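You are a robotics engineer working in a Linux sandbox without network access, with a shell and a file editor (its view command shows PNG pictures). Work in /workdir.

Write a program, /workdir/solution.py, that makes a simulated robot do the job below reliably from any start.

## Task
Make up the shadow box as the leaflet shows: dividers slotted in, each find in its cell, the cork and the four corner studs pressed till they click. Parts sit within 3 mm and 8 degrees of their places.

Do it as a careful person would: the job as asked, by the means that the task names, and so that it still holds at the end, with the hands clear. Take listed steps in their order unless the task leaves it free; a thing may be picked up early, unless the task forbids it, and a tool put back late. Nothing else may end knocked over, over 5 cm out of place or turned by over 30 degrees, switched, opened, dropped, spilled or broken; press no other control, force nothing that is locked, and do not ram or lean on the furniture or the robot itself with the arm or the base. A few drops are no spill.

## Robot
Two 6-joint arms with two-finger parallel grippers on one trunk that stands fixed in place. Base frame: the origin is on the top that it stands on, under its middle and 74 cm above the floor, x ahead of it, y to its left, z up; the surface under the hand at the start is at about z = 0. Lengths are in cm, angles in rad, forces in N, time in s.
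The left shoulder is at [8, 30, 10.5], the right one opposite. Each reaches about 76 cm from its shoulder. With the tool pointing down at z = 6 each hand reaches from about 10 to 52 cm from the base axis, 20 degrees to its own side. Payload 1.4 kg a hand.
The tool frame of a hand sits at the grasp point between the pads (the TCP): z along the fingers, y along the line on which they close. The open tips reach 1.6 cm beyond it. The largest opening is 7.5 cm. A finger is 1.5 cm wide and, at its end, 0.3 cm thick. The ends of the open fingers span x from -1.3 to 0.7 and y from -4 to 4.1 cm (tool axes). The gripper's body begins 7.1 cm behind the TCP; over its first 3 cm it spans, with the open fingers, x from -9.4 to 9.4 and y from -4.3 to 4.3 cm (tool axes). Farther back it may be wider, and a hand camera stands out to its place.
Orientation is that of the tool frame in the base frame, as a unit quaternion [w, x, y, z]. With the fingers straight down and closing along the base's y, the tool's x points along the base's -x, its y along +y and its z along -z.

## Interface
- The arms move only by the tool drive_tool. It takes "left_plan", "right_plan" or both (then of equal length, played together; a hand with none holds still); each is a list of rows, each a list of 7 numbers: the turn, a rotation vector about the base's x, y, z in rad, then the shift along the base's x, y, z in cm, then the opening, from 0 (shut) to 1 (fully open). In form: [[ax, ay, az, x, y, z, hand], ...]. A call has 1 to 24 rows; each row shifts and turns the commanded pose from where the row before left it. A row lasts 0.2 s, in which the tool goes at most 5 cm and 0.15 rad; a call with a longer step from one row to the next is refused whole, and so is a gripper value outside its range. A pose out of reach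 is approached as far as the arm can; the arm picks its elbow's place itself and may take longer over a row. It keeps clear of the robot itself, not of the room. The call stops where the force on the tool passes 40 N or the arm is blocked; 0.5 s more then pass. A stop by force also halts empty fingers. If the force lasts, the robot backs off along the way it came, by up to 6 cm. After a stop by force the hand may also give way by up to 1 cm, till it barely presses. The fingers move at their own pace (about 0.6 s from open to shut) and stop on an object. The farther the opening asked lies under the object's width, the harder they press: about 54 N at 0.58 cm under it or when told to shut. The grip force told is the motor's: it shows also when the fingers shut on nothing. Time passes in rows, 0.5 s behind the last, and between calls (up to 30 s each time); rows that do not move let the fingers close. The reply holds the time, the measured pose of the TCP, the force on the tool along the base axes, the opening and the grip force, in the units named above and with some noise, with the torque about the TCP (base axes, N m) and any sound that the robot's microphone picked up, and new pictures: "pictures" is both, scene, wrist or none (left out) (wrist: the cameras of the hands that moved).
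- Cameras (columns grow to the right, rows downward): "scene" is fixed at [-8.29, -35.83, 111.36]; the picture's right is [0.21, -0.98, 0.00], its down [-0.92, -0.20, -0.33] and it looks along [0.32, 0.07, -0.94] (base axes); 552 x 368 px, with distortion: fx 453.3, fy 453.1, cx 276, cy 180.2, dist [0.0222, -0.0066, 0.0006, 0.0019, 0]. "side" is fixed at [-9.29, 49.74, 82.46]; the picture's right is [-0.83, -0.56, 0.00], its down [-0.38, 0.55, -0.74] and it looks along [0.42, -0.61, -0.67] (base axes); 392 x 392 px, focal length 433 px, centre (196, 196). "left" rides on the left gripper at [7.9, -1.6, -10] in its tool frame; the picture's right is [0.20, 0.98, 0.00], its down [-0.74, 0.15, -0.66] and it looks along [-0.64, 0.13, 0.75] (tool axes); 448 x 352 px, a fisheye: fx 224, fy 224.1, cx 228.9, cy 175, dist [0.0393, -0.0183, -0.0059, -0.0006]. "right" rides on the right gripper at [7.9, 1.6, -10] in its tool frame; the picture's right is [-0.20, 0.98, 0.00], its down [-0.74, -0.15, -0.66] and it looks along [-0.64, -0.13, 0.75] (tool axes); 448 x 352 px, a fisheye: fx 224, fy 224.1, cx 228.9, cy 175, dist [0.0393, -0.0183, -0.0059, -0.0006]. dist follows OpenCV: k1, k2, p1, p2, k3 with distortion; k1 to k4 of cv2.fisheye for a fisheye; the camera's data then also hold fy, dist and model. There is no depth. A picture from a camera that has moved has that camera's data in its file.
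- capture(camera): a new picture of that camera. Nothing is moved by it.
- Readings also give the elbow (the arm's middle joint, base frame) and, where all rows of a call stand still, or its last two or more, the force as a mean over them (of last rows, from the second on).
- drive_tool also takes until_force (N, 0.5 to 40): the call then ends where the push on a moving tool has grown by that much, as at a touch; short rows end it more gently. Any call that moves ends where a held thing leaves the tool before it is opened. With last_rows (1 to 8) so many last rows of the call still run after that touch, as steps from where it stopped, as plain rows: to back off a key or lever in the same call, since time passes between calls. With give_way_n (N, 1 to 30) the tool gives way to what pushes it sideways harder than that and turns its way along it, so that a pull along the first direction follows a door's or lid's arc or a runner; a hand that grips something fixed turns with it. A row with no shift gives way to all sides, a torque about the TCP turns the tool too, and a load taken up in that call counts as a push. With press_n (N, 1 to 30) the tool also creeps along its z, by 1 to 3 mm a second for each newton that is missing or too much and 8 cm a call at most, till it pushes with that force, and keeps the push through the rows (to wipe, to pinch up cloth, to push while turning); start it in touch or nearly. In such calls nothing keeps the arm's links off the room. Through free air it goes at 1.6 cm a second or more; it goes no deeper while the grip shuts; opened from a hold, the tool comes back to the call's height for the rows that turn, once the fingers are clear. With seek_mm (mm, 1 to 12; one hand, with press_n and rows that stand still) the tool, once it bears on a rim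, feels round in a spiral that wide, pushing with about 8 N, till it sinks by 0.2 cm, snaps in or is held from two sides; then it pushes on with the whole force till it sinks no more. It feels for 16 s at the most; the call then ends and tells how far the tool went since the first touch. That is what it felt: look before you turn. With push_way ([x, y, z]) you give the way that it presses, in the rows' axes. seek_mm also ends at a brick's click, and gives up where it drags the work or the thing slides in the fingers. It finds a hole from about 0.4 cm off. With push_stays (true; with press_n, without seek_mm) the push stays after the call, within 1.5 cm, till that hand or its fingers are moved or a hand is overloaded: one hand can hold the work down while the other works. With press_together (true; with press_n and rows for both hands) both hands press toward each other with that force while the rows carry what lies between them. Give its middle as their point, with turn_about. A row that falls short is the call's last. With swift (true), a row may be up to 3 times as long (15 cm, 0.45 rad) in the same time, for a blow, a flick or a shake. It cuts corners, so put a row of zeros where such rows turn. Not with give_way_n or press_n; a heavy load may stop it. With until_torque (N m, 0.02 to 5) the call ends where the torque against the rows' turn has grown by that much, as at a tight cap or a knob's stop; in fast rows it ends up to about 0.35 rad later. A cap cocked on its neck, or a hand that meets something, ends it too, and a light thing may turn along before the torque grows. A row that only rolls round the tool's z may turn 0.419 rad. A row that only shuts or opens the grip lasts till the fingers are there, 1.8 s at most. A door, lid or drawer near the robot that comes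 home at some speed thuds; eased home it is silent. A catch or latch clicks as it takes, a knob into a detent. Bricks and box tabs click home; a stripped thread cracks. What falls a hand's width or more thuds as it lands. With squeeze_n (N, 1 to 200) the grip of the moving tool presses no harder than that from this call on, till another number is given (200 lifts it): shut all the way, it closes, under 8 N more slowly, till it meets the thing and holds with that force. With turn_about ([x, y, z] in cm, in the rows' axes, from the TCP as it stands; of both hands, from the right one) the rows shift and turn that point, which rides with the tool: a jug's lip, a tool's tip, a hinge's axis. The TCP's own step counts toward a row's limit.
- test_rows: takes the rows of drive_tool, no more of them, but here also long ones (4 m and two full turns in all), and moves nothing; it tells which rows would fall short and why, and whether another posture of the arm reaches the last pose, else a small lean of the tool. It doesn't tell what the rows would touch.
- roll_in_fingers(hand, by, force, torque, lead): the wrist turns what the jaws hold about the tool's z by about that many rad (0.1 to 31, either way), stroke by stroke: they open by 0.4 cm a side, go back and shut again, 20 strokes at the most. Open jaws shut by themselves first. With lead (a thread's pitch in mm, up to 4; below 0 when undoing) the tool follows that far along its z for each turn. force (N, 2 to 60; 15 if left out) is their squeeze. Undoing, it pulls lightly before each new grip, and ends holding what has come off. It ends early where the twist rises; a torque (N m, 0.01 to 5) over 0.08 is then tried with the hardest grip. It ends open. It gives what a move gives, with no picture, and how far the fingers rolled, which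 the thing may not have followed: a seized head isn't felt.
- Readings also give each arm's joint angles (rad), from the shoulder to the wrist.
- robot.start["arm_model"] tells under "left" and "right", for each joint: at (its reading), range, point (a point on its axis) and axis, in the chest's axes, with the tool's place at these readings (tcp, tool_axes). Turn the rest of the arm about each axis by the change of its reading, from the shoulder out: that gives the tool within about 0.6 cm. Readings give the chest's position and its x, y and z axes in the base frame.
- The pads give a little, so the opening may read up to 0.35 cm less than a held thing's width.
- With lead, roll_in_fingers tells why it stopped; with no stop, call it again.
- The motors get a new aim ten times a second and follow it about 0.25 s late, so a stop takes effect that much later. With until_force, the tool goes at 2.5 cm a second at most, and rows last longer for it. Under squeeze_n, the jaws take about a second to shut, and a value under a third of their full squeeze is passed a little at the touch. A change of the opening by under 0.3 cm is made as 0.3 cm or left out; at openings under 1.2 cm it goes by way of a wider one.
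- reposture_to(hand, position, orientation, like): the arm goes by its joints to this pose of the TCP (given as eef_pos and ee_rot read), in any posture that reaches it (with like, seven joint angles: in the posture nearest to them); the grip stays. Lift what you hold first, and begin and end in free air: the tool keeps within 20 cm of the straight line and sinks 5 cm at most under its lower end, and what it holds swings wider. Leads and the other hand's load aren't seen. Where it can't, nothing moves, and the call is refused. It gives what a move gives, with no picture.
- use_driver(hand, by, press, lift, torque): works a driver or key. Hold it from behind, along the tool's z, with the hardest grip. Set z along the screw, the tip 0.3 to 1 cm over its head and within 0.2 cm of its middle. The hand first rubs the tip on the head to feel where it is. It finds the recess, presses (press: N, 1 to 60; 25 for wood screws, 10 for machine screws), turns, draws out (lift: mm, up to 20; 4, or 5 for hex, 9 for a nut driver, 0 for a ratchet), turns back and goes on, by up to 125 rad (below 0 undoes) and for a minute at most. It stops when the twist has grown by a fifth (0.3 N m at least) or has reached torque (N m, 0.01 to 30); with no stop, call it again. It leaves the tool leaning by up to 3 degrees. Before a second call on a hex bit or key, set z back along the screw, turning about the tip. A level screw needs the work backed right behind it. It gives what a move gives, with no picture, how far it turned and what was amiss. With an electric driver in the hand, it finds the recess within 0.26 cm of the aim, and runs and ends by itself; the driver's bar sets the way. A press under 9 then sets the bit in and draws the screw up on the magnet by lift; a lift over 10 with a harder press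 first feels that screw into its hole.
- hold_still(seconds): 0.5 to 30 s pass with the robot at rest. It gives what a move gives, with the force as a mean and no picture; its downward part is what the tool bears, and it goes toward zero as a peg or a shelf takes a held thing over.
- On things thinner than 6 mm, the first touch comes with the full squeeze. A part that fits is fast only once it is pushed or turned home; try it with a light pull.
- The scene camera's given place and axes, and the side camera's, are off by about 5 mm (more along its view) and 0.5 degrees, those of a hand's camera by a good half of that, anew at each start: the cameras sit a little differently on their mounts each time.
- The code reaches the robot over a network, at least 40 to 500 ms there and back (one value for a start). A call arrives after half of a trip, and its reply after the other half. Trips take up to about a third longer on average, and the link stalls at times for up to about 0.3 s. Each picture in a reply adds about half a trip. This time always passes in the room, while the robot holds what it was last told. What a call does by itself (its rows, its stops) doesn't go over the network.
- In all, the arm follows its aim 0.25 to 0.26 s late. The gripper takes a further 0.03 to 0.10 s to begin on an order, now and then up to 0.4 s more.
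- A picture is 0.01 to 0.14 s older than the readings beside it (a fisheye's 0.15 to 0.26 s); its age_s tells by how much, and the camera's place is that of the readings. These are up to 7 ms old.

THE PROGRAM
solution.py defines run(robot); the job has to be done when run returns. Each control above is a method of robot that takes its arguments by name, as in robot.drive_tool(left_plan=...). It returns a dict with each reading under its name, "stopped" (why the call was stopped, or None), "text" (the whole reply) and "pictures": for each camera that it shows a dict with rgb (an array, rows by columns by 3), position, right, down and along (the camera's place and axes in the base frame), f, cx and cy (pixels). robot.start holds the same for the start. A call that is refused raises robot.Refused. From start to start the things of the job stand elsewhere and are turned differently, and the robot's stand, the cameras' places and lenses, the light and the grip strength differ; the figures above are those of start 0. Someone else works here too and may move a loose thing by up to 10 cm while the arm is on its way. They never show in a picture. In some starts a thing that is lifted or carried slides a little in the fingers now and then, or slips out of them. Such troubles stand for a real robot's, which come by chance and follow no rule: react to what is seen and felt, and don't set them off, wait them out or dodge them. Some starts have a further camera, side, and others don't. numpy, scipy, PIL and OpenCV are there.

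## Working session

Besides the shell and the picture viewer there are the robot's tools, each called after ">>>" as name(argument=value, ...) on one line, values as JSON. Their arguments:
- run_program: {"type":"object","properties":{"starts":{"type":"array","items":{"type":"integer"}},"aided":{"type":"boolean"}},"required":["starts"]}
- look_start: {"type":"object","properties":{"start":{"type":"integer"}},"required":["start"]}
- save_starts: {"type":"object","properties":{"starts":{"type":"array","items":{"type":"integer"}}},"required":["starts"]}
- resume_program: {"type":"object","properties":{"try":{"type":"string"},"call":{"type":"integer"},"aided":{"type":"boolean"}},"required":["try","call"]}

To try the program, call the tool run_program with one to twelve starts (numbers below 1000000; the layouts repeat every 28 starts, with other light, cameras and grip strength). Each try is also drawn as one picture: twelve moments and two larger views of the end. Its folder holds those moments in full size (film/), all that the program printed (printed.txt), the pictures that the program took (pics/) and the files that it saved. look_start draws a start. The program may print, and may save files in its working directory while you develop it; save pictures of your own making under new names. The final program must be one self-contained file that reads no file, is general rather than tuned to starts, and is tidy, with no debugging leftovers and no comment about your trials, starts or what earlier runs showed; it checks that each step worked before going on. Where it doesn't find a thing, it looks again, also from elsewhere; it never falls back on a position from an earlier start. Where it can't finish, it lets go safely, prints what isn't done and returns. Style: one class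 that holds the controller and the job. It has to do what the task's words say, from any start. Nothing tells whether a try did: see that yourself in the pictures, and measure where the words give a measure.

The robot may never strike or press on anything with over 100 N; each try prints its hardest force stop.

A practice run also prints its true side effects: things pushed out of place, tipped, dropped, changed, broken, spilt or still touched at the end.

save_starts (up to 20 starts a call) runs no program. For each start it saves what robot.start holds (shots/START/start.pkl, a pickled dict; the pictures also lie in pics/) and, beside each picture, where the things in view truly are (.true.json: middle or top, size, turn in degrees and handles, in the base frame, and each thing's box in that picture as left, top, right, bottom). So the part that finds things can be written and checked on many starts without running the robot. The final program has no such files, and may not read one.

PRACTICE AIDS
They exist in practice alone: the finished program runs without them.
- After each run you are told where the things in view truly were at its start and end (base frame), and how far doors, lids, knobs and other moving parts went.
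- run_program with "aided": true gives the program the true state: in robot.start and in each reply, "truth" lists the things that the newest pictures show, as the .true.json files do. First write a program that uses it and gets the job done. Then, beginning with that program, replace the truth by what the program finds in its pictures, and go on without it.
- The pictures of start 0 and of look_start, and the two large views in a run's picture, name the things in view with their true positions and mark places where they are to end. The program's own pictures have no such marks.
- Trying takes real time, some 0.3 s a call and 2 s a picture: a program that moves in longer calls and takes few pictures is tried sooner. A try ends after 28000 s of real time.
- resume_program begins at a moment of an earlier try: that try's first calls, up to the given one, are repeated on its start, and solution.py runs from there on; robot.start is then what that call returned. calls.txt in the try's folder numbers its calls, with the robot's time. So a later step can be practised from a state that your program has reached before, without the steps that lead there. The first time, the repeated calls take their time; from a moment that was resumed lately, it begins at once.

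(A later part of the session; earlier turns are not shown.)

```bash
cd /workdir; cat src/n_find.py src/o_plan.py src/p_pick.py
```

```text
    # ---- finding the parts

    def open_table(self, spots, margin):
        """Which spots (x, y) lie on the table, at least margin from its edge, the box, the leaflet and the robot."""
        points = np.c_[spots.reshape(-1, 2), np.zeros(spots.size // 2)]
        in_box = abs(apply(inverse(self.box()), points)[:, :2]) - (BOX_LENGTH, BOX_WIDTH)
        gaps = [norm(np.maximum(in_box, 0), axis=1) + np.minimum(in_box.max(1), 0), leaflet_gap(apply(inverse(self.leaflet), points)),
                *[distance - points[:, :2] @ (x, y) for x, y, distance in self.table],
                *[norm(points[:, :2] - foot, axis=1) - 5.5 for foot in ((0, 0), (6, 30), (6, -30))]]
        return (np.min(gaps, 0) > margin).reshape(spots.shape[:-1])

    def ground(self, kind, where):
        """The height of what a part stands on there: the rack's plate or the table."""
        on_rack = distance_to(RACK, apply(inverse(self.rack) @ levelled(where, 0.25), kind.face * (1, 1, 0)))
        return PLATE * (kind.racked and np.mean(on_rack < 0) > 0.25)

    def others_in(self, view, but=None):
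        """The models that may hide something in a view, with their poses in the camera's axes."""
        return [(solid, inverse(view.camera) @ where) for solid, where in self.obstacles(but) if solid is not RACK]

    def measure(self, part, view, where, reach, turn, height_spread=0.15):
        """Fit a part that stands within reach of a pose, turned by up to turn. The rating goes from 0 to 1."""
        kind, expected = part.kind, inverse(view.camera) @ where
        others = [(solid, T) for solid, T in self.others_in(view, part)
                  if 1 < norm(T[:3, 3] - expected[:3, 3]) < solid.reach + kind.radius + 6]
        turn = min(turn, kind.period / 2)
        turns = np.linspace(-turn, turn, 2 * round(turn * kind.radius / 0.2) + 1)
        spread = [0.5, 0.5, height_spread, 0.008, 0.008, 0.1 if kind.period else 1e-4]
        starts = scan(view, kind.solid, expected, reach, turns if len(turns) > 1 else [0], 0.15, others)[:3]
        if kind.racked and norm(expected[:3, 3]) < 23:
            starts += [start @ pose((x, 0, 0)) for start in starts[:1] for x in np.linspace(-0.75, 0.75, 10)]
        fits = [fit(view, kind.solid, start, spread, (2.5, 2, 2, 1.5), others=others) for start in starts]
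        for found in fits:
            found.rating = found.share * looks_like(kind, view, found.pose)
            if not kind.racked and not self.in_box(where):
                found.rating *= stands_on_table(kind, view, found.pose, others)
            found.place = view.camera @ found.pose
        return max(fits, key=lambda found: found.rating, default=Record(rating=0.0, place=where))

    def sights_of(self, kind, where, views):
        """The views that show a part at this pose, the best first."""
        points = apply(where, np.c_[kind.around[::7], kind.around[::7, 0] * 0 + kind.height / 2])
        rated = [(self.shows(view.camera, view, points).mean() ** 2 / norm(view.camera[:3, 3] - where[:3, 3]), view) for view in views]
        return [view for merit, view in sorted(rated, key=lambda pair: -pair[0]) if merit > 0.003]

    def rate_candidate(self, part, where, views):
        """The rating and the pose of a part near this pose, by the views that show it best."""
        kind = part.kind
        where = levelled(where, self.ground(kind, where))
        found = [self.measure(part, view, where, 1.2 + kind.radius / 8, np.pi if kind.radius < 3 else 0.05)
                 for view in self.sights_of(kind, where, views)[:3]]
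        if not found:
            return 0.0, where
        best = max(found, key=lambda each: each.rating)
        agreeing = sum(each.rating for each in found if norm(each.place[:2, 3] - best.place[:2, 3]) < 1)
        return (best.rating + agreeing / len(found)) / 2 * (1.6 if kind.solid.drawn else 1), levelled(best.place, where[2, 3])

    def assign(self, parts, rated):
        """Put the parts at the best of the rated poses that are free. Returns the least of their ratings."""
        ratings = []
        for part in parts:
            part.pose = None
        for rating, where in sorted(rated, key=lambda pair: -pair[0]):
            body = apply(where, parts[0].kind.face * (1, 1, 0.5))
            if len(ratings) < len(parts) and rating > GLIMPSED and np.mean(self.gap_to_things(body) < 0.2) < 0.15:
                parts[len(ratings)].pose = where
                ratings.append(rating)
        return ratings[-1] if len(ratings) == len(parts) else 0.0

    def search(self, parts, views, centre=None):
        """Look for these parts of one kind in the views, round a place or all over. Returns the least rating."""
        kind = parts[0].kind
        if centre is None:
            grid = np.stack(np.meshgrid(np.arange(-12, 76, 0.3), np.arange(-86, 86, 0.3), indexing="ij"), -1)
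        else:
            steps = np.arange(-13 - kind.radius, 13 + kind.radius, 0.3)
            grid = np.stack(np.meshgrid(steps, steps, indexing="ij"), -1) + centre[:2, 3]
        allowed = self.open_table(grid, 0)
        for wrong_kind, spot in self.mirages:
            allowed &= (wrong_kind is not kind) | (norm(grid - spot, axis=2) > 1.5)
        tried, rated, least = [], [], 0.0
        for some in [views] + [views[i::4] for i in range(4) if len(views) > max(i, 1)]:
            for where in find_candidates(kind, some, grid, allowed, 2 * len(parts) + 3):
                if all(norm(where[:2, 3] - other[:2, 3]) > 1 for other in tried):
                    tried.append(where)
                    self.assign(parts, [])
                    rated.append(self.rate_candidate(parts[0], where, views))
                    least = self.assign(parts, rated)
                    if least > 0.72 and len(tried) > 2 * len(parts) - 1:
                        return least
            if least > 0.62:
                break
        return least

    def take_stock(self, views):
        """Find every loose part whose place isn't known."""
        for kind in sorted(KINDS, key=lambda each: -each.radius):
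            wanted = [part for part in self.parts if part.kind is kind and self.place_of(part) is None]
            if wanted:
                self.search(wanted, views)

    # ---- planning

    def stance(self, hand, part, where, hold):
        """The best way for the hand to stand at a part at this pose, spun as the part allows, or None."""
        kind, in_box, options = part.kind, self.in_box(where), []
        blank = self.blank_view(hand, kind.width) if in_box else None
        for spin in kind.spins:
            T = where @ spin @ hold
            ends = [self.angles_for(hand, raised(T, lift)) for lift in (-0.3, CARRY_HEIGHT - where[2, 3] + 0.3)]
            margin = min(joint_margin(q) for q in ends)
            if margin > 0.04 and all(side != hand or norm(q - ends[0]) > 0.3 for side, q in self.unreachable):
                cost = 0.06 / margin + 0.15 * ends[0][5] ** 2 + 0.5 * (ends[0][4] - np.pi / 2) ** 2
                cost += max(0.0, 1.5 - min(guard_gap(hand, q) for q in ends)) ** 2
                if in_box:
                    cost += 0.3 / (0.03 + self.shows(T @ self.mount(hand), blank, apply(self.box(), CELL_POINTS)).mean())
                options.append((cost, spin, T, ends))
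        best = None
        for cost, spin, T, ends in sorted(options, key=lambda option: option[0]):
            if best and cost > best.cost:
                break
            room = min(self.clearance(hand, q, PARKED, loaded=False) for q in ends)
            if room < 0.2:
                continue
            for spare, price in ((2.0, 0), (1.3, 0.2), (0.8, 0.6)):
                gap = self.gap_to_things(apply(T, finger_cloud(kind.width + spare)), part).min()
                total = cost + price + max(0.0, 1.5 - room) + 3 * max(0.0, 0.45 - gap)
                if gap > (0.05 if in_box else 0.2) and (best is None or total < best.cost):
                    best = Record(cost=total, spin=spin, opening=kind.width + spare)
        return best

    def plans_between(self, part, source, targets, hands=HANDS):
        """The best plan that takes a part from the source pose to one of the target poses with one hand, or None."""
        best = None
        for lean in LEANS:
            price = 4 * lean ** 2
            for hand in hands:
                for hold in (hold_pose(part.kind, each, lean) for each in part.kind.holds):
                    if best and best.cost < price + 1.5:
                        return best
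                    pick = self.stance(hand, part, source, hold)
                    for index, target in enumerate(targets if pick else []):
                        put = self.stance(hand, part, target, hold)
                        if put and (best is None or price + pick.cost + put.cost < best.cost):
                            best = Record(cost=price + pick.cost + put.cost, part=part, hand=hand, opening=pick.opening,
                                          grip=pick.spin @ hold, index=index, target=target, seat=None)
        return best

    def free_seats(self, kind):
        return [seat for seat in kind.goals if not any(part.seat is seat for part in self.parts)]

    def direct_plan(self, part, source):
        seats = self.free_seats(part.kind)
        plan = self.plans_between(part, source, [self.box() @ seat for seat in seats])
        if plan:
            plan.seat = seats[plan.index]
        return plan

    def free_spots(self, part):
        """Spots (x, y) on the table with room for the part and the fingers."""
        spots = GRID[::2, ::2].reshape(-1, 2)
        spots = spots[self.open_table(spots, part.kind.radius + 2.5)]
        return spots[self.gap_to_things(np.c_[spots, np.full(len(spots), 0.25)], part) > min(5.9, part.kind.radius + 2.5)]

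    def relay_plan(self, part):
        """A plan that sets a part down on the table where it can be taken on to its seat, or None."""
        kind, seat, spots = part.kind, self.box() @ self.free_seats(part.kind)[0], self.free_spots(part)
        options, plans = [], []
        for first in HANDS:
            for second in HANDS:
                ends = ((first, part.pose), (second, seat))
                reaches = [norm(where[:2, 3] - SHOULDER[hand][:2]) for hand, where in ends]
                strain = sum((np.maximum(reach - 42, 0) / 4) ** 2 + (norm(spots - SHOULDER[hand][:2], axis=1) - np.clip(reach, 28, 40)) ** 2 / 30
                             for (hand, _), reach in zip(ends, reaches))
                options += [(strain[i], first, spots[i]) for i in np.argsort(strain)[:12] if max(reaches) < 68]
        for _, hand, spot in sorted(options, key=lambda option: option[0]):
            for yaw in np.arange(0, kind.period, np.pi / 4) if kind.period > 1 else [0]:
                where = flat_pose(*spot, yaw)
                plan = self.plans_between(part, part.pose, [where], [hand])
                onward = plan and self.direct_plan(part, where)
                if onward:
                    plan.cost += onward.cost + 1
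                    plans.append(plan)
            if len(plans) > 8 or any(plan.cost < 7 for plan in plans):
                break
        return cheapest(plans)

    def plan_for(self, parts):
        """The best next move for one of these parts of one kind."""
        plan = cheapest(self.direct_plan(part, part.pose) for part in parts)
        return plan if plan and plan.cost < 7 else cheapest([plan, *map(self.relay_plan, parts)])

    # ---- picking up

    def hover(self, hand, T, height, grip=None):
        """Go to a height above a pose of the tool and take a picture; None where the arm doesn't get there."""
        self.park(OTHER[hand])
        high, low = self.angles_for(hand, raised(T, height)), self.angles_for(hand, T)
        view = None if high is None or low is None else self.look_from(hand, high, grip, [low])
        if view is None and low is not None and (self.held is None or self.holding()):
            self.unreachable.append((hand, low))
        return view

    def approach(self, parts):
        """Plan the next move for one of these parts and go above it. Returns the plan with a picture, or None."""
        for _ in range(15):
            plan = self.plan_for(parts)
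            if plan is None:
                break
            plan.view = self.hover(plan.hand, plan.part.pose @ plan.grip, CARRY_HEIGHT - plan.part.pose[2, 3], plan.opening)
            if plan.view:
                return plan
        return None

    def sight(self, part, view):
        """Check in a near view that a part and its neighbours stand where they were seen. Tells whether the part does."""
        seen = False
        for each in self.parts:
            if each.pose is not None and norm(each.pose[:2, 3] - part.pose[:2, 3]) < (7 if each.kind.radius < 3 else 0.1):
                found = self.measure(each, view, each.pose, 2.0, np.pi if each.kind.radius < 3 else 0.08)
                twins = [other.pose for other in self.parts if other.kind is each.kind and other is not each and other.pose is not None]
                if found.rating > FOUND and all(norm(twin[:2, 3] - found.place[:2, 3]) > 1 for twin in twins):
                    each.pose = levelled(found.place, found.place[2, 3] if each.kind.racked else each.pose[2, 3])
                    seen |= each is part
        return seen

    def feel_table(self, hand, T):
        """Let the open fingers down on the table, expected at tool pose T. Returns how much higher it lies, or None."""
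        if not self.settle(hand, raised(T, 0.9), 0.3):
            return None
        for depth in (0.55, 1.0, 1.45):
            if not self.glide(hand, raised(T, -depth), step=0.5, still=1, picture=True):
                return None
            height = self.tool(hand)[2, 3] - T[2, 3]
            if height + depth > 0.3:
                return height
        return None

    def rise(self, hand, height=CARRY_HEIGHT, **options):
        """Go straight up till the fingers and what they hold are at this height."""
        T = self.tool(hand)
        lowest = (T @ self.held.pose)[2, 3] if self.held else apply(T, TIP_CORNERS)[:, 2].min()
        while lowest < height and joint_margin(self.angles_for(hand, raised(T, height - lowest))) < 0.01:
            T = shifted(T, np.r_[SHOULDER[hand][:2] - T[:2, 3], 0] * 0.01)
            height -= 0.05
        return lowest >= height or self.glide(hand, raised(T, height - lowest), **{"step": 1.6, **options})

    def pick_up(self, plan):
        """From above the plan's part, take it in the fingers and lift it. Tells whether it is held."""
        hand, part, kind, planned = plan.hand, plan.part, plan.part.kind, plan.part.pose
        if not self.sight(part, plan.view):
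            self.look_again(part, plan.view)
            return False
        where = part.pose = min((part.pose @ spin for spin in kind.spins), key=lambda T: abs(offset(planned, T)[5]))
        if self.gap_to_things(apply(where @ plan.grip, finger_cloud(plan.opening)), part).min() < 0.1 - 0.1 * self.in_box(where) \
                or (abs(offset(planned, where)) > (1.5, 1.5, 1, 1, 1, 0.2)).any():
            return False
        by_touch = not kind.racked and not self.in_box(where)
        if by_touch:
            height = self.feel_table(hand, raised(where @ plan.grip, -kind.band[0]))
            arrived = height is not None and height < 0.55
            where = raised(where, height or 0)
        else:
            arrived = self.settle(hand, raised(where @ plan.grip, 0.3), 0.15)
        found = self.measure(part, self.look(hand), where, 0.6, 0.05, 0.02 if by_touch else 0.1) if arrived else None
        if found and found.rating > GLIMPSED:
            where = levelled(found.place, (where if by_touch else found.place)[2, 3])
            if self.settle(hand, where @ plan.grip, 0.1, upright=1) and self.close_on(plan, where):
                part.pose = None
                if self.rise(hand, step=1.6 if by_touch else 0.9, still=1, picture=True) and self.holding():
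                    self.fit_held(self.look(hand))
                return self.holding()
        self.drive(hand, grip=plan.opening)
        self.rise(hand)
        return False

    def close_on(self, plan, where):
        """Shut the fingers on a part at this pose. Tells whether they hold something of its width."""
        hand, kind = plan.hand, plan.part.kind
        self.drive(hand, grip=0, still=2, squeeze_n=200 if kind.pressed or kind.racked else 25)
        ideal = inverse(plan.grip)
        shift = (inverse(self.tool(hand)) @ where)[:3, 3] - ideal[:3, 3]
        self.held = Record(part=plan.part, hand=hand, pose=shifted(ideal, shift * (1, 0, 1)), doubt=0.0)
        if not self.holding():
            self.held = None
        return self.held is not None

    def holding(self):
        width, opening = self.held.part.kind.width, self.reply[self.held.hand + "_opening"]
        return max(0.1, width - 0.55) < opening < width + 0.3

    def lose(self):
        """Give up the part in the fingers, which has slipped out, and look for it below them."""
        hand, part = self.held.hand, self.held.part
        part.pose, self.held = levelled(self.tool(hand) @ self.held.pose), None
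        self.rise(hand)
        self.drive(hand, grip=FULL_OPENING, still=2, squeeze_n=200, picture=True)
        self.look_again(part, self.look(hand))

    def look_again(self, part, view):
        """Find a part that isn't where it was expected: in this view, then in new ones round that place."""
        expected = part.pose
        if self.search([part], [view], expected) < FOUND and not self.search([part], [view, *self.sweep(expected)], expected):
            self.mirages.append((part.kind, expected[:2, 3]))
            self.search([part], self.views)

    def look_everywhere(self):
        """Picture the table anew and look for all parts whose place isn't known."""
        self.views = self.sweep() or self.views
        self.take_stock(self.views)
```

```bash
cd /workdir; cat src/q_put.py
```

```text
    # ---- putting in

    def fit_held(self, view):
        """Correct the held part's pose in the tool's axes by a picture, also where it has slid in the fingers."""
        held, kind = self.held, self.held.part.kind
        eye = inverse(self.mount(held.hand))
        bare = Record(image=view.image, tones=view.tones, lens=view.lens, clear=np.full_like(view.clear, 255))
        fingers = [(fingers_model(kind.width - 0.1), eye)]
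        tool = inverse(held.pose)
        pinch = flat_pose(*apply(tool, (0, 0, 1))[:2], np.arctan2(-tool[0, 1], tool[1, 1]), kind.band[1] - 0.4)

        def moved(step):
            return nudged(pinch, step) @ inverse(pinch)

        def best_fit(spread, steps):
            _, J = linearised(lambda step: offset(np.eye(4), moved(step)), np.zeros(6))
            spread = J @ np.diag(np.array(spread) ** 2) @ J.T
            fits = [fit(bare, kind.solid, eye @ held.pose, spread, (2.5, 2, 1.5, 1.5), eye @ held.pose @ moved(step), fingers)
                    for step in steps]
            for found in fits:
                found.shift = norm((inverse(pinch) @ inverse(eye @ held.pose) @ found.pose @ pinch)[:3, 3])
                found.merit = found.share * looks_like(kind, bare, found.pose) - 0.1 * found.shift
            return max(fits, key=lambda each: each.merit)

        yaw = 0.01 if kind.racked or kind.period > 1 else 0.06 if kind.period else 1e-4
        found = best_fit([0.2, 0.03, 0.01, 0.006, 0.012, yaw], [(x, 0, 0, 0, 0, 0) for x in np.linspace(-0.5, 0.5, 9)])
        if found.shift > 0.22 or found.merit < 0.6:
            steps = [(x, 0, z, 0, pitch / max(1, kind.radius), 0)
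                     for x in (-0.3, 0, 0.3) for z in (0.15, -0.1, -0.35, -0.6) for pitch in (-0.3, 0, 0.3)]
            slid = best_fit([0.2, 0.03, 0.4, 0.01, 0.15, yaw], steps)
            if slid.merit > max(0.6, found.merit + (0.15 if found.shift < 0.22 else -0.05)) and slid.shift > 0.22:
                found, held.doubt = slid, 0.3
        if found.merit > 0.35 + found.shift / 3:
            held.pose = inverse(eye) @ found.pose
        held.last = found

    def sight_box(self, view):
        """The box's pose as this picture shows it, even if it was moved; None where it doesn't show."""
        def fitted(shift, turn):
            others = [(solid, T) for solid, T in self.others_in(view) if solid is not BOX and shift < 1]
            if self.held:
                others.append((self.held.part.kind.solid, inverse(self.mount(view.hand)) @ self.held.pose))
            self.covariance[BOX_STATE, BOX_STATE] += np.diag([shift, shift, turn, 0]) ** 2
            return self.fit_box(view, others)

        found = fitted(0.05, 0.003)
        if found.share < 0.68:
            covariance = self.covariance.copy()
            elsewhere = fitted(4, 0.1)
            if elsewhere.good and elsewhere.share > found.share + 0.08:
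                self.learn([elsewhere.clue])
                view.camera = self.camera(view.hand, view.q)
                found = fitted(0.2, 0.02)
            else:
                self.covariance = covariance
        if not found.good:
            return None
        self.learn([found.clue])
        view.camera = self.camera(view.hand, view.q)
        return view.camera @ found.pose

    def find_box_again(self, hand):
        """Look for the box from other places. Tells whether it was found."""
        for q in self.box_views(hand, 4):
            view = self.look_from(hand, q)
            if view and self.sight_box(view) is not None:
                return True
        return False

    def deliver(self, goal):
        """Carry the held part to its goal in the box, put it in and let go. Tells whether it is in."""
        held, hand = self.held, self.held.hand
        for _ in range(8):
            expected = self.box()
            stance = self.stance(hand, held.part, expected @ goal, inverse(held.pose)) if self.holding() else None
            if stance is None:
                return False
            seat = goal @ stance.spin
            view = self.hover(hand, expected @ seat @ inverse(held.pose), CARRY_HEIGHT - seat[2, 3])
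            if view is None or not self.holding():
                continue
            box = self.sight_box(view)
            if box is None and not self.find_box_again(hand):
                return False
            if box is not None and norm(offset(expected @ seat, self.box() @ seat)[:2]) < 1.5:
                self.fit_held(view)
                if self.insert(seat, box):
                    self.let_go(stance.opening)
                    held.part.seat = goal
                    return True
                self.ease(hand)
                self.rise(hand)
                if norm(offset(expected, self.box())[:2]) < 1.5:
                    return False
        return False

    def insert(self, seat, box):
        """Let the held part down into its seat, tapping round it where it doesn't go in. Tells whether it is in."""
        held, hand, kind = self.held, self.held.hand, self.held.part.kind
        depth, lever = kind.entry - seat[2, 3], kind.radius * kind.racked
        along = yaw_of(self.tool(hand))

        def tool_at(height, aside=(0, 0)):
            return shifted(box @ seat, apply(flat_pose(0, 0, along), (*aside, height))) @ inverse(held.pose)

        def height_now():
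            return offset(box @ seat, self.tool(hand) @ held.pose)[2]

        def look_closely():
            """Measure the box and the part anew. Returns how much that changes the tool's goal."""
            nonlocal box
            view, before = self.look(hand), tool_at(0)
            box = self.sight_box(view)
            if box is None or not self.holding():
                return np.inf
            self.fit_held(view)
            return norm(offset(before, tool_at(0))[:3])

        for _ in range(3):
            change = look_closely() if self.settle(hand, tool_at(depth + 0.45 + held.doubt), 0.3, lever) else np.inf
            if change > 1.5:
                return False
            if change < 0.3:
                break
        for tap, aside in enumerate(TAPS):
            if not (self.settle(hand, tool_at(depth + 0.3 + held.doubt, aside), kind.play, lever)
                    and self.glide(hand, tool_at(max(depth - 0.75 - held.doubt, -0.45), aside), step=0.3, still=1)):
                return False
            if height_now() > depth - min(0.4, depth / 2) + 0.02 * tap:
                self.bear_on(height_now() - depth)
            elif kind.pressed:
                if self.press(hand, tool_at(-0.2, aside)):
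                    return True
                self.ease(hand)
            elif any(self.glide(hand, tool_at(-0.45, aside), push, step=0.5, still=1) and height_now() < 0.2 + held.doubt
                     for push in (0, 7)):
                return True
            if look_closely() > 1.5:
                return False
        return False

    def bear_on(self, excess):
        """Correct a slid part's pose along the camera's line of sight, as it touches what it seems to lie above by excess."""
        held = self.held
        if abs(excess) < 3 * held.doubt:
            sight = (inverse(held.pose) @ self.mount(held.hand))[:3, 3]
            held.pose, held.doubt = held.pose @ pose(-excess * sight / sight[2]), 0.0

    def press(self, hand, T):
        """Press toward a pose of the tool, harder and harder. Tells whether something clicked."""
        for push in (6, 12, 18, 24, 29):
            moved = self.glide(hand, T, push, step=0.6, still=1)
            if "snap" in self.reply["text"] or not moved:
                break
        return "snap" in self.reply["text"]

    def ease(self, hand):
        """Take back the push on the tool."""
        self.glide(hand, self.tool(hand), step=1.5)

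    def let_go(self, opening):
        """Ease the push, open the fingers and leave upward. Returns where the part was left."""
        hand = self.held.hand
        self.ease(hand)
        where = self.tool(hand) @ self.held.pose
        self.drive(hand, grip=opening, still=1)
        self.held = None
        self.rise(hand, step=1.0, still=1, picture=True)
        return where

    def set_down(self, target=None):
        """Set the held part down on the table, at the target or else at a free spot. Tells whether it stands there."""
        held, hand = self.held, self.held.hand
        spots, here = self.free_spots(held.part), self.tool(hand) @ held.pose
        strain = (norm(spots - SHOULDER[hand][:2], axis=1) - 33) ** 2 / 4 + norm(spots - here[:2, 3], axis=1)
        turns = np.arange(0, held.part.kind.period + 0.01, np.pi / 4)
        for where in [target] * (target is not None) + [flat_pose(*spots[i], yaw) for i in np.argsort(strain)[:40:2] for yaw in turns]:
            stance = self.stance(hand, held.part, where, inverse(held.pose))
            view = stance and self.hover(hand, where @ stance.spin @ inverse(held.pose), CARRY_HEIGHT)
            if not self.holding():
                return False
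            if view:
                self.fit_held(view)
                height = self.feel_table(hand, where @ stance.spin @ inverse(held.pose))
                if height is not None and height < 0.55 + 2 * held.doubt:
                    held.part.pose = levelled(self.let_go(stance.opening))
                    return True
                self.rise(hand)
        return False

    def check_seat(self, part, view):
        """Fit a part at its seat in a picture. The result tells how well it shows and how far it is off, or is None."""
        box = self.sight_box(view)
        if box is None:
            return None
        kind, expected = part.kind, inverse(view.camera) @ box @ part.seat
        spread = [0.2, 0.2, 0.05, 0.03, 0.03, 0.1 if kind.period else 1e-4]
        found = fit(view, kind.solid, expected, spread, (4, 3, 2, 1.5), others=self.others_in(view, part))
        found.rating, found.miss = found.share * looks_like(kind, view, found.pose), offset(expected, found.pose)
        return found

    def install(self, kind):
        """Put all parts of a kind in their seats. Tells whether they are."""
        for _ in range(4 + 3 * len(kind.goals)):
            parts = [part for part in self.parts if part.kind is kind and part.seat is None]
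            if not parts:
                return True
            plan = self.approach([part for part in parts if part.pose is not None])
            if plan is None:
                for part in parts:
                    part.pose = None
                self.unreachable.clear()
                self.look_everywhere()
            elif self.pick_up(plan):
                if plan.seat is None:
                    self.set_down(plan.target)
                elif self.deliver(plan.seat):
                    self.check_seat(plan.part, self.look(plan.hand))
            if self.held and self.holding() and not self.set_down() and self.holding():
                return False
            if self.held:
                self.lose()
        return all(part.seat is not None for part in self.parts if part.kind is kind)
```

```bash
cd /workdir; cat src/c_models.py src/d_vision.py
```

```text
# --------------------------------------------------------------------------------------- solid models
# A model is a union of upright cones (x, y, bottom radius, top radius, bottom, top) and blocks
# (x, y, half length, half width, bottom, top), with sampled lines (point, direction) for its other edges.

def line(a, b, spacing=0.4):
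    a, b = np.array(a, float), np.array(b, float)
    count = max(1, round(norm(b - a) / spacing))
    along = (np.arange(count)[:, None] + 0.5) / count
    return np.c_[a + (b - a) * along, np.tile((b - a) / norm(b - a), (count, 1))]


def outline(corners, z, spacing=0.4, closed=True):
    ends = zip(corners, [*corners[1:], corners[0]] if closed else corners[1:])
    return np.vstack([line((*a, z), (*b, z), spacing) for a, b in ends])


def rectangle(x, y, a, b, z, spacing=0.6):
    return outline([(x - a, y - b), (x + a, y - b), (x + a, y + b), (x - a, y + b)], z, spacing)


def circle(x, y, radius, z, spacing=0.3):
    angle = np.linspace(0, 2 * np.pi, max(8, round(2 * np.pi * radius / spacing)), endpoint=False)
    cos, sin = np.cos(angle), np.sin(angle)
    return np.c_[x + radius * cos, y + radius * sin, 0 * angle + z, -sin, cos, 0 * angle]


def block_edges(x, y, a, b, bottom, top, spacing=0.6):
    corners = [line((x + i * a, y + j * b, bottom), (x + i * a, y + j * b, top), spacing)
               for i in (-1, 1) for j in (-1, 1)]
    return np.vstack([rectangle(x, y, a, b, bottom, spacing), rectangle(x, y, a, b, top, spacing), *corners])


def model(cones=(), blocks=(), lines=(), drawn=False, dome=None):
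    """A solid; where it is drawn, its lines are light strokes rather than edges. A dome is (radius, foot, height)."""
    cones, blocks = np.array(cones, float).reshape(-1, 6), np.array(blocks, float).reshape(-1, 6)
    reach = max(norm(abs(piece[:2]) + piece[2:4]) for piece in [np.zeros(6), *cones, *blocks])
    return Record(cones=cones, blocks=blocks, lines=np.vstack([np.empty((0, 6)), *lines]), drawn=drawn, dome=dome, reach=reach)


def turned_model(cones, rings, dome=None):
    """A round solid from cones (bottom radius, top radius, bottom, top) and its sharp rings (radius, z)."""
    lines = [circle(0, 0, radius, z, min(0.22, radius / 5)) for radius, z in rings]
    return model([(0, 0, *cone) for cone in cones], lines=lines, dome=dome)


def edges_of(solid, eye):
    """The model's lines, the sides of its cones and the outline of its dome as seen from the eye."""
    found = [solid.lines]
    if solid.dome:
        radius, foot, height = solid.dome
        scale = np.array([radius, radius, height])
        sight = (eye - (0, 0, foot)) / scale
        across = np.cross(sight, (0, 0, 1)) + (1e-9, 0, 0)
        rim = circle(0, 0, 1, 0, 0.2).reshape(-1, 2, 3) @ pose_from_axes((0, 0, 0), [across, np.cross(sight, across), sight])[:3, :3].T
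        rim = (rim * scale).reshape(-1, 6) + (0, 0, foot, 0, 0, 0)
        found.append(rim[rim[:, 2] > foot])
    for x, y, low, high, bottom, top in solid.cones:
        away = eye[:2] - (x, y)
        touching = (low + (high - low) * (eye[2] - bottom) / (top - bottom)) / max(norm(away), 1e-6)
        if abs(touching) < 1:
            for angle in np.arctan2(away[1], away[0]) + np.array([-1, 1]) * np.arccos(touching):
                cos, sin = np.cos(angle), np.sin(angle)
                found.append(line((x + low * cos, y + low * sin, bottom), (x + high * cos, y + high * sin, top), 0.35))
    return np.vstack(found)


def hides(solid, eye, points, swell=-0.03):
    """Which of the points the model, grown by swell, hides from the eye."""
    sight = eye - points
    sight[np.abs(sight) < 1e-9] = 1e-9
    hidden = np.zeros(len(points), bool)
    if len(solid.blocks):
        x, y, a, b, bottom, top = solid.blocks.T
        ends = [(corner[None] - points[:, None]) / sight[:, None]
                for corner in (np.c_[x - a, y - b, bottom] - swell, np.c_[x + a, y + b, top] + swell)]
        hidden |= (np.maximum(np.minimum(*ends).max(2), 0) < np.minimum(np.maximum(*ends).min(2), 1)).any(1)
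    if len(solid.cones):
        x, y, low, high, bottom, top = solid.cones.T
        ends = [(z - points[:, 2:]) / sight[:, 2:] for z in (bottom - swell, top + swell)]
        first, last = np.maximum(np.minimum(*ends), 0), np.minimum(np.maximum(*ends), 1)
        dx, dy = points[:, :1] - x, points[:, 1:2] - y
        nearest = -(dx * sight[:, :1] + dy * sight[:, 1:2]) / (sight[:, :2] ** 2).sum(1, keepdims=True)
        for t in (first, last, np.clip(nearest, first, last)):
            radius = low + (high - low) * np.clip((points[:, 2:] + t * sight[:, 2:] - bottom) / (top - bottom), 0, 1)
            hidden |= ((first < last) & (np.hypot(dx + t * sight[:, :1], dy + t * sight[:, 1:2]) < radius + swell)).any(1)
    return hidden


def distance_to(solid, points):
    """The distance of each point from the model; below zero inside it."""
    gaps = []
    x, y, z = (points[:, i:i + 1] for i in range(3))
    if len(solid.blocks):
        cx, cy, a, b, bottom, top = solid.blocks.T
        gaps.append(np.stack([abs(x - cx) - a, abs(y - cy) - b, np.maximum(bottom - z, z - top)]))
    if len(solid.cones):
        cx, cy, low, high, bottom, top = solid.cones.T
        side = np.hypot(x - cx, y - cy) - np.maximum(low, high)
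        gaps.append(np.stack([side, np.minimum(side, 0), np.maximum(bottom - z, z - top)]))
    gaps = np.concatenate(gaps, 2)
    return (norm(np.maximum(gaps, 0), axis=0) + np.minimum(gaps.max(0), 0)).min(1)


# --------------------------------------------------------------------------------------------- vision

def lens_of(picture):
    return (picture["f"], picture.get("fy", picture["f"]), picture["cx"], picture["cy"],
            tuple(picture.get("dist", [0] * 5)), picture.get("model") == "fisheye", picture["rgb"].shape[:2])


def project(lens, points):
    """The pixels of points given in the camera's axes."""
    fx, fy, cx, cy, k, fisheye, _ = lens
    x, y, z = np.moveaxis(points, -1, 0)
    if fisheye:
        radius = np.hypot(x, y) + 1e-12
        angle = np.arctan2(radius, z)
        scale = angle * np.polyval([*k[::-1], 1], np.minimum(angle, 1.2) ** 2) / radius
        return np.stack([x * scale * fx + cx, y * scale * fy + cy], -1)
    x, y = x / np.maximum(z, 1e-3), y / np.maximum(z, 1e-3)
    square = np.minimum(x * x + y * y, 1)
    scale = np.polyval([k[4], k[1], k[0], 1], square) + 2 * k[2] * np.clip(y, -1, 1) + 2 * k[3] * np.clip(x, -1, 1)
    return np.stack([(x * scale + k[3] * square) * fx + cx, (y * scale + k[2] * square) * fy + cy], -1)


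@lru_cache(maxsize=8)
def pixel_rays(lens):
    """The unit ray of every pixel, in the camera's axes."""
    fx, fy, cx, cy, _, fisheye, shape = lens
    pixels = np.indices(shape)[::-1].transpose(1, 2, 0)
    plane = (pixels - (cx, cy)) / (fx, fy)
    for _ in range(8):
        radius = norm(plane, axis=2, keepdims=True)
        rays = np.dstack([plane * np.sinc(radius / np.pi), np.cos(radius)] if fisheye else [plane, np.ones(shape)])
        plane = plane + (pixels - project(lens, rays)) / (fx, fy)
    return (rays / norm(rays, axis=2, keepdims=True)).astype(np.float32)


def sample(image, pixels, outside=0.0):
    """The image's values at pixels of shape (rows, columns, 2)."""
    return cv2.remap(image, pixels.astype(np.float32), None, cv2.INTER_LINEAR, borderValue=(outside,) * 3)


def edge_strength(image, pixels, normals, reach, drawn):
    """Steps along the normals, and how strong an edge, or a light stroke, lies at each of them."""
    steps = np.arange(-reach - 2, reach + 2.01, 0.5)
    across = pixels[:, None] + normals[:, None] * steps[:, None]
    along = (normals[:, ::-1] * (-1, 1))[:, None] * 0.8
    colour = sum(cv2.remap(image, (across + side * along).astype(np.float32), None, cv2.INTER_CUBIC,
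                           borderMode=cv2.BORDER_REPLICATE) for side in (-1, 0, 1)) / 3
    if drawn:
        change = np.maximum(gaussian_filter1d(colour, 1.5, axis=1) - gaussian_filter1d(colour, 3.0, axis=1), 0) * 2
    else:
        change = gaussian_filter1d(colour, 1.0 if reach < 4 else 2.0, axis=1, order=1) * 2
    return steps, norm(change, axis=2) / (colour.mean((1, 2))[:, None] + 40)


def seen_edges(view, solid, T, others=()):
    """The edge points of the model at pose T in the camera's axes that show, their pixels and their normals."""
    eye = inverse(T)[:3, 3]
    edges = edges_of(solid, eye)
    edges = edges[~hides(solid, eye, edges[:, :3])]
    points = apply(T, edges[:, :3])
    pixels = project(view.lens, points)
    tangents = (project(view.lens, points + 0.01 * edges[:, 3:] @ T[:3, :3].T) - pixels) * 100
    length = norm(tangents, axis=1)
    keep = (length * norm(points, axis=1) > 0.25 * view.lens[0]) & (sample(view.clear, pixels[None])[0] > 200)
    for other, where in others:
        back = inverse(where)
        keep &= ~hides(other, back[:3, 3], apply(back, points), 0.12)
    return edges[keep, :3], pixels[keep], (tangents[:, ::-1] * (1, -1) / (length[:, None] + 1e-9))[keep]


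def match_edges(view, pixels, normals, reach, drawn=False):
    """For each edge point: how far along its normal the picture's edge lies, and how much that counts."""
    steps, strength = edge_strength(view.image, pixels, normals, reach, drawn)
    before, here, after = strength[:, :-2], strength[:, 1:-1], strength[:, 2:]
    steps = steps[1:-1]
    merit = ((here >= before) & (here > after) & (abs(steps) <= reach)) * here ** 0.7 * np.exp(-0.5 * (steps / reach) ** 2)
    best = np.arange(len(pixels)), merit.argmax(1)
    fraction = 0.25 * (before[best] - after[best]) / np.minimum(before[best] - 2 * here[best] + after[best], -1e-9)
    weight = np.minimum(1, here[best] / 0.15) * (merit[best] > 0) * (here[best] > 0.035)
    return steps[best[1]] + np.clip(fraction, -0.25, 0.25), weight


def edge_jacobian(lens, T, points, normals):
    """How the points move along their normals with a [shift, turn] of the model."""
    moved = project(lens, apply(T, points[None] + np.r_[np.zeros((1, 3)), np.eye(3) * 1e-3][:, None]))
    slope = ((moved[1:] - moved[0]) * normals).sum(2).T * 1e3
    return np.c_[slope, np.cross(points, slope)]


def fit(view, solid, expected, spread, reaches, start=None, others=()):
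    """Fit the model's pose in the camera's axes to the picture's edges.

    It is expected with the given spread (standard deviations or a covariance of [shift, turn]). Returns the
    pose, the information that the picture holds on it, and the share of its edge points that were found.
    """
    T = expected if start is None else start
    prior = np.diag(np.array(spread, float) ** -2) if np.ndim(spread) == 1 else np.linalg.inv(spread)
    result = Record(pose=T, information=np.zeros((6, 6)), share=0.0, count=0)
    for reach in reaches:
        points, pixels, normals = seen_edges(view, solid, T, others)
        if len(points) < 8:
            break
        misses, weight = match_edges(view, pixels, normals, reach, solid.drawn)
        J = edge_jacobian(view.lens, T, points, normals)
        scale, step = max(0.35, reach / 4), np.zeros(6)
        for turn in range(5):
            robust = weight ** 2 / (1 + ((misses - J @ step) / (scale if turn else 3 * scale)) ** 2) / (2 * scale) ** 2
            information = J.T @ (J * robust[:, None])
            step = np.linalg.solve(information + prior, J.T @ (robust * misses) - prior @ offset(expected, T))
        T = nudged(T, step)
        found = (abs(misses - J @ step) < 0.7) * np.minimum(1, 2 * weight)
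        result = Record(pose=T, information=information, share=found.mean(), count=found.sum())
    return result


def edge_field(view, drawn):
    """The direction of edges, or of light strokes, as (cos, sin) of twice its angle; it fades where they are weak."""
    smooth = np.log(cv2.GaussianBlur(view.image, (0, 0), 0.8) + 20)
    if drawn:
        xx, xy, yy = (cv2.Sobel(smooth.mean(2), -1, *order) / -4 for order in ((2, 0), (1, 1), (0, 2)))
        scale = (xx + yy > 0) / (np.hypot(xx - yy, 2 * xy) + 0.08)
    else:
        dx, dy = cv2.Sobel(smooth, -1, 1, 0) / 8, cv2.Sobel(smooth, -1, 0, 1) / 8
        xx, xy, yy = (dx * dx).sum(2), (dx * dy).sum(2), (dy * dy).sum(2)
        scale = 1 / (xx + yy + 0.006)
    return (np.dstack([xx - yy, 2 * xy]) * (scale * (view.clear > 200))[..., None]).astype(np.float32)


def scan(view, solid, T, reach, turns=(0,), spacing=0.3, others=()):
    """Poses of the model, shifted in its plane by up to reach and turned, that suit the edges; the best first."""
    field = cv2.GaussianBlur(edge_field(view, solid.drawn), (0, 0), 0.25 * spacing * view.lens[0] / norm(T[:3, 3]))
    steps = np.arange(-round(reach / spacing), round(reach / spacing) + 1) * spacing
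    shifts = np.stack(np.meshgrid(steps, steps, [0]), -1).reshape(-1, 3)
    found = []
    for turn in turns:
        points, _, normals = seen_edges(view, solid, T @ flat_pose(0, 0, turn), others)
        if len(points) >= 8:
            some = np.linspace(0, len(points) - 1, min(250, len(points))).astype(int)
            pixels = project(view.lens, apply(T, apply(flat_pose(0, 0, turn), points[some]) + shifts[:, None]))
            x, y = normals[some].T
            score = (sample(field, pixels) * np.c_[x * x - y * y, 2 * x * y]).sum(2).mean(1).reshape(len(steps), -1)
            peaks = np.flatnonzero(score >= cv2.dilate(score, np.ones((3, 3), np.uint8)))
            found += [(score.flat[peak], T @ flat_pose(*shifts[peak, :2], turn)) for peak in peaks]
    return [where for _, where in sorted(found, key=lambda pair: -pair[0])]
```

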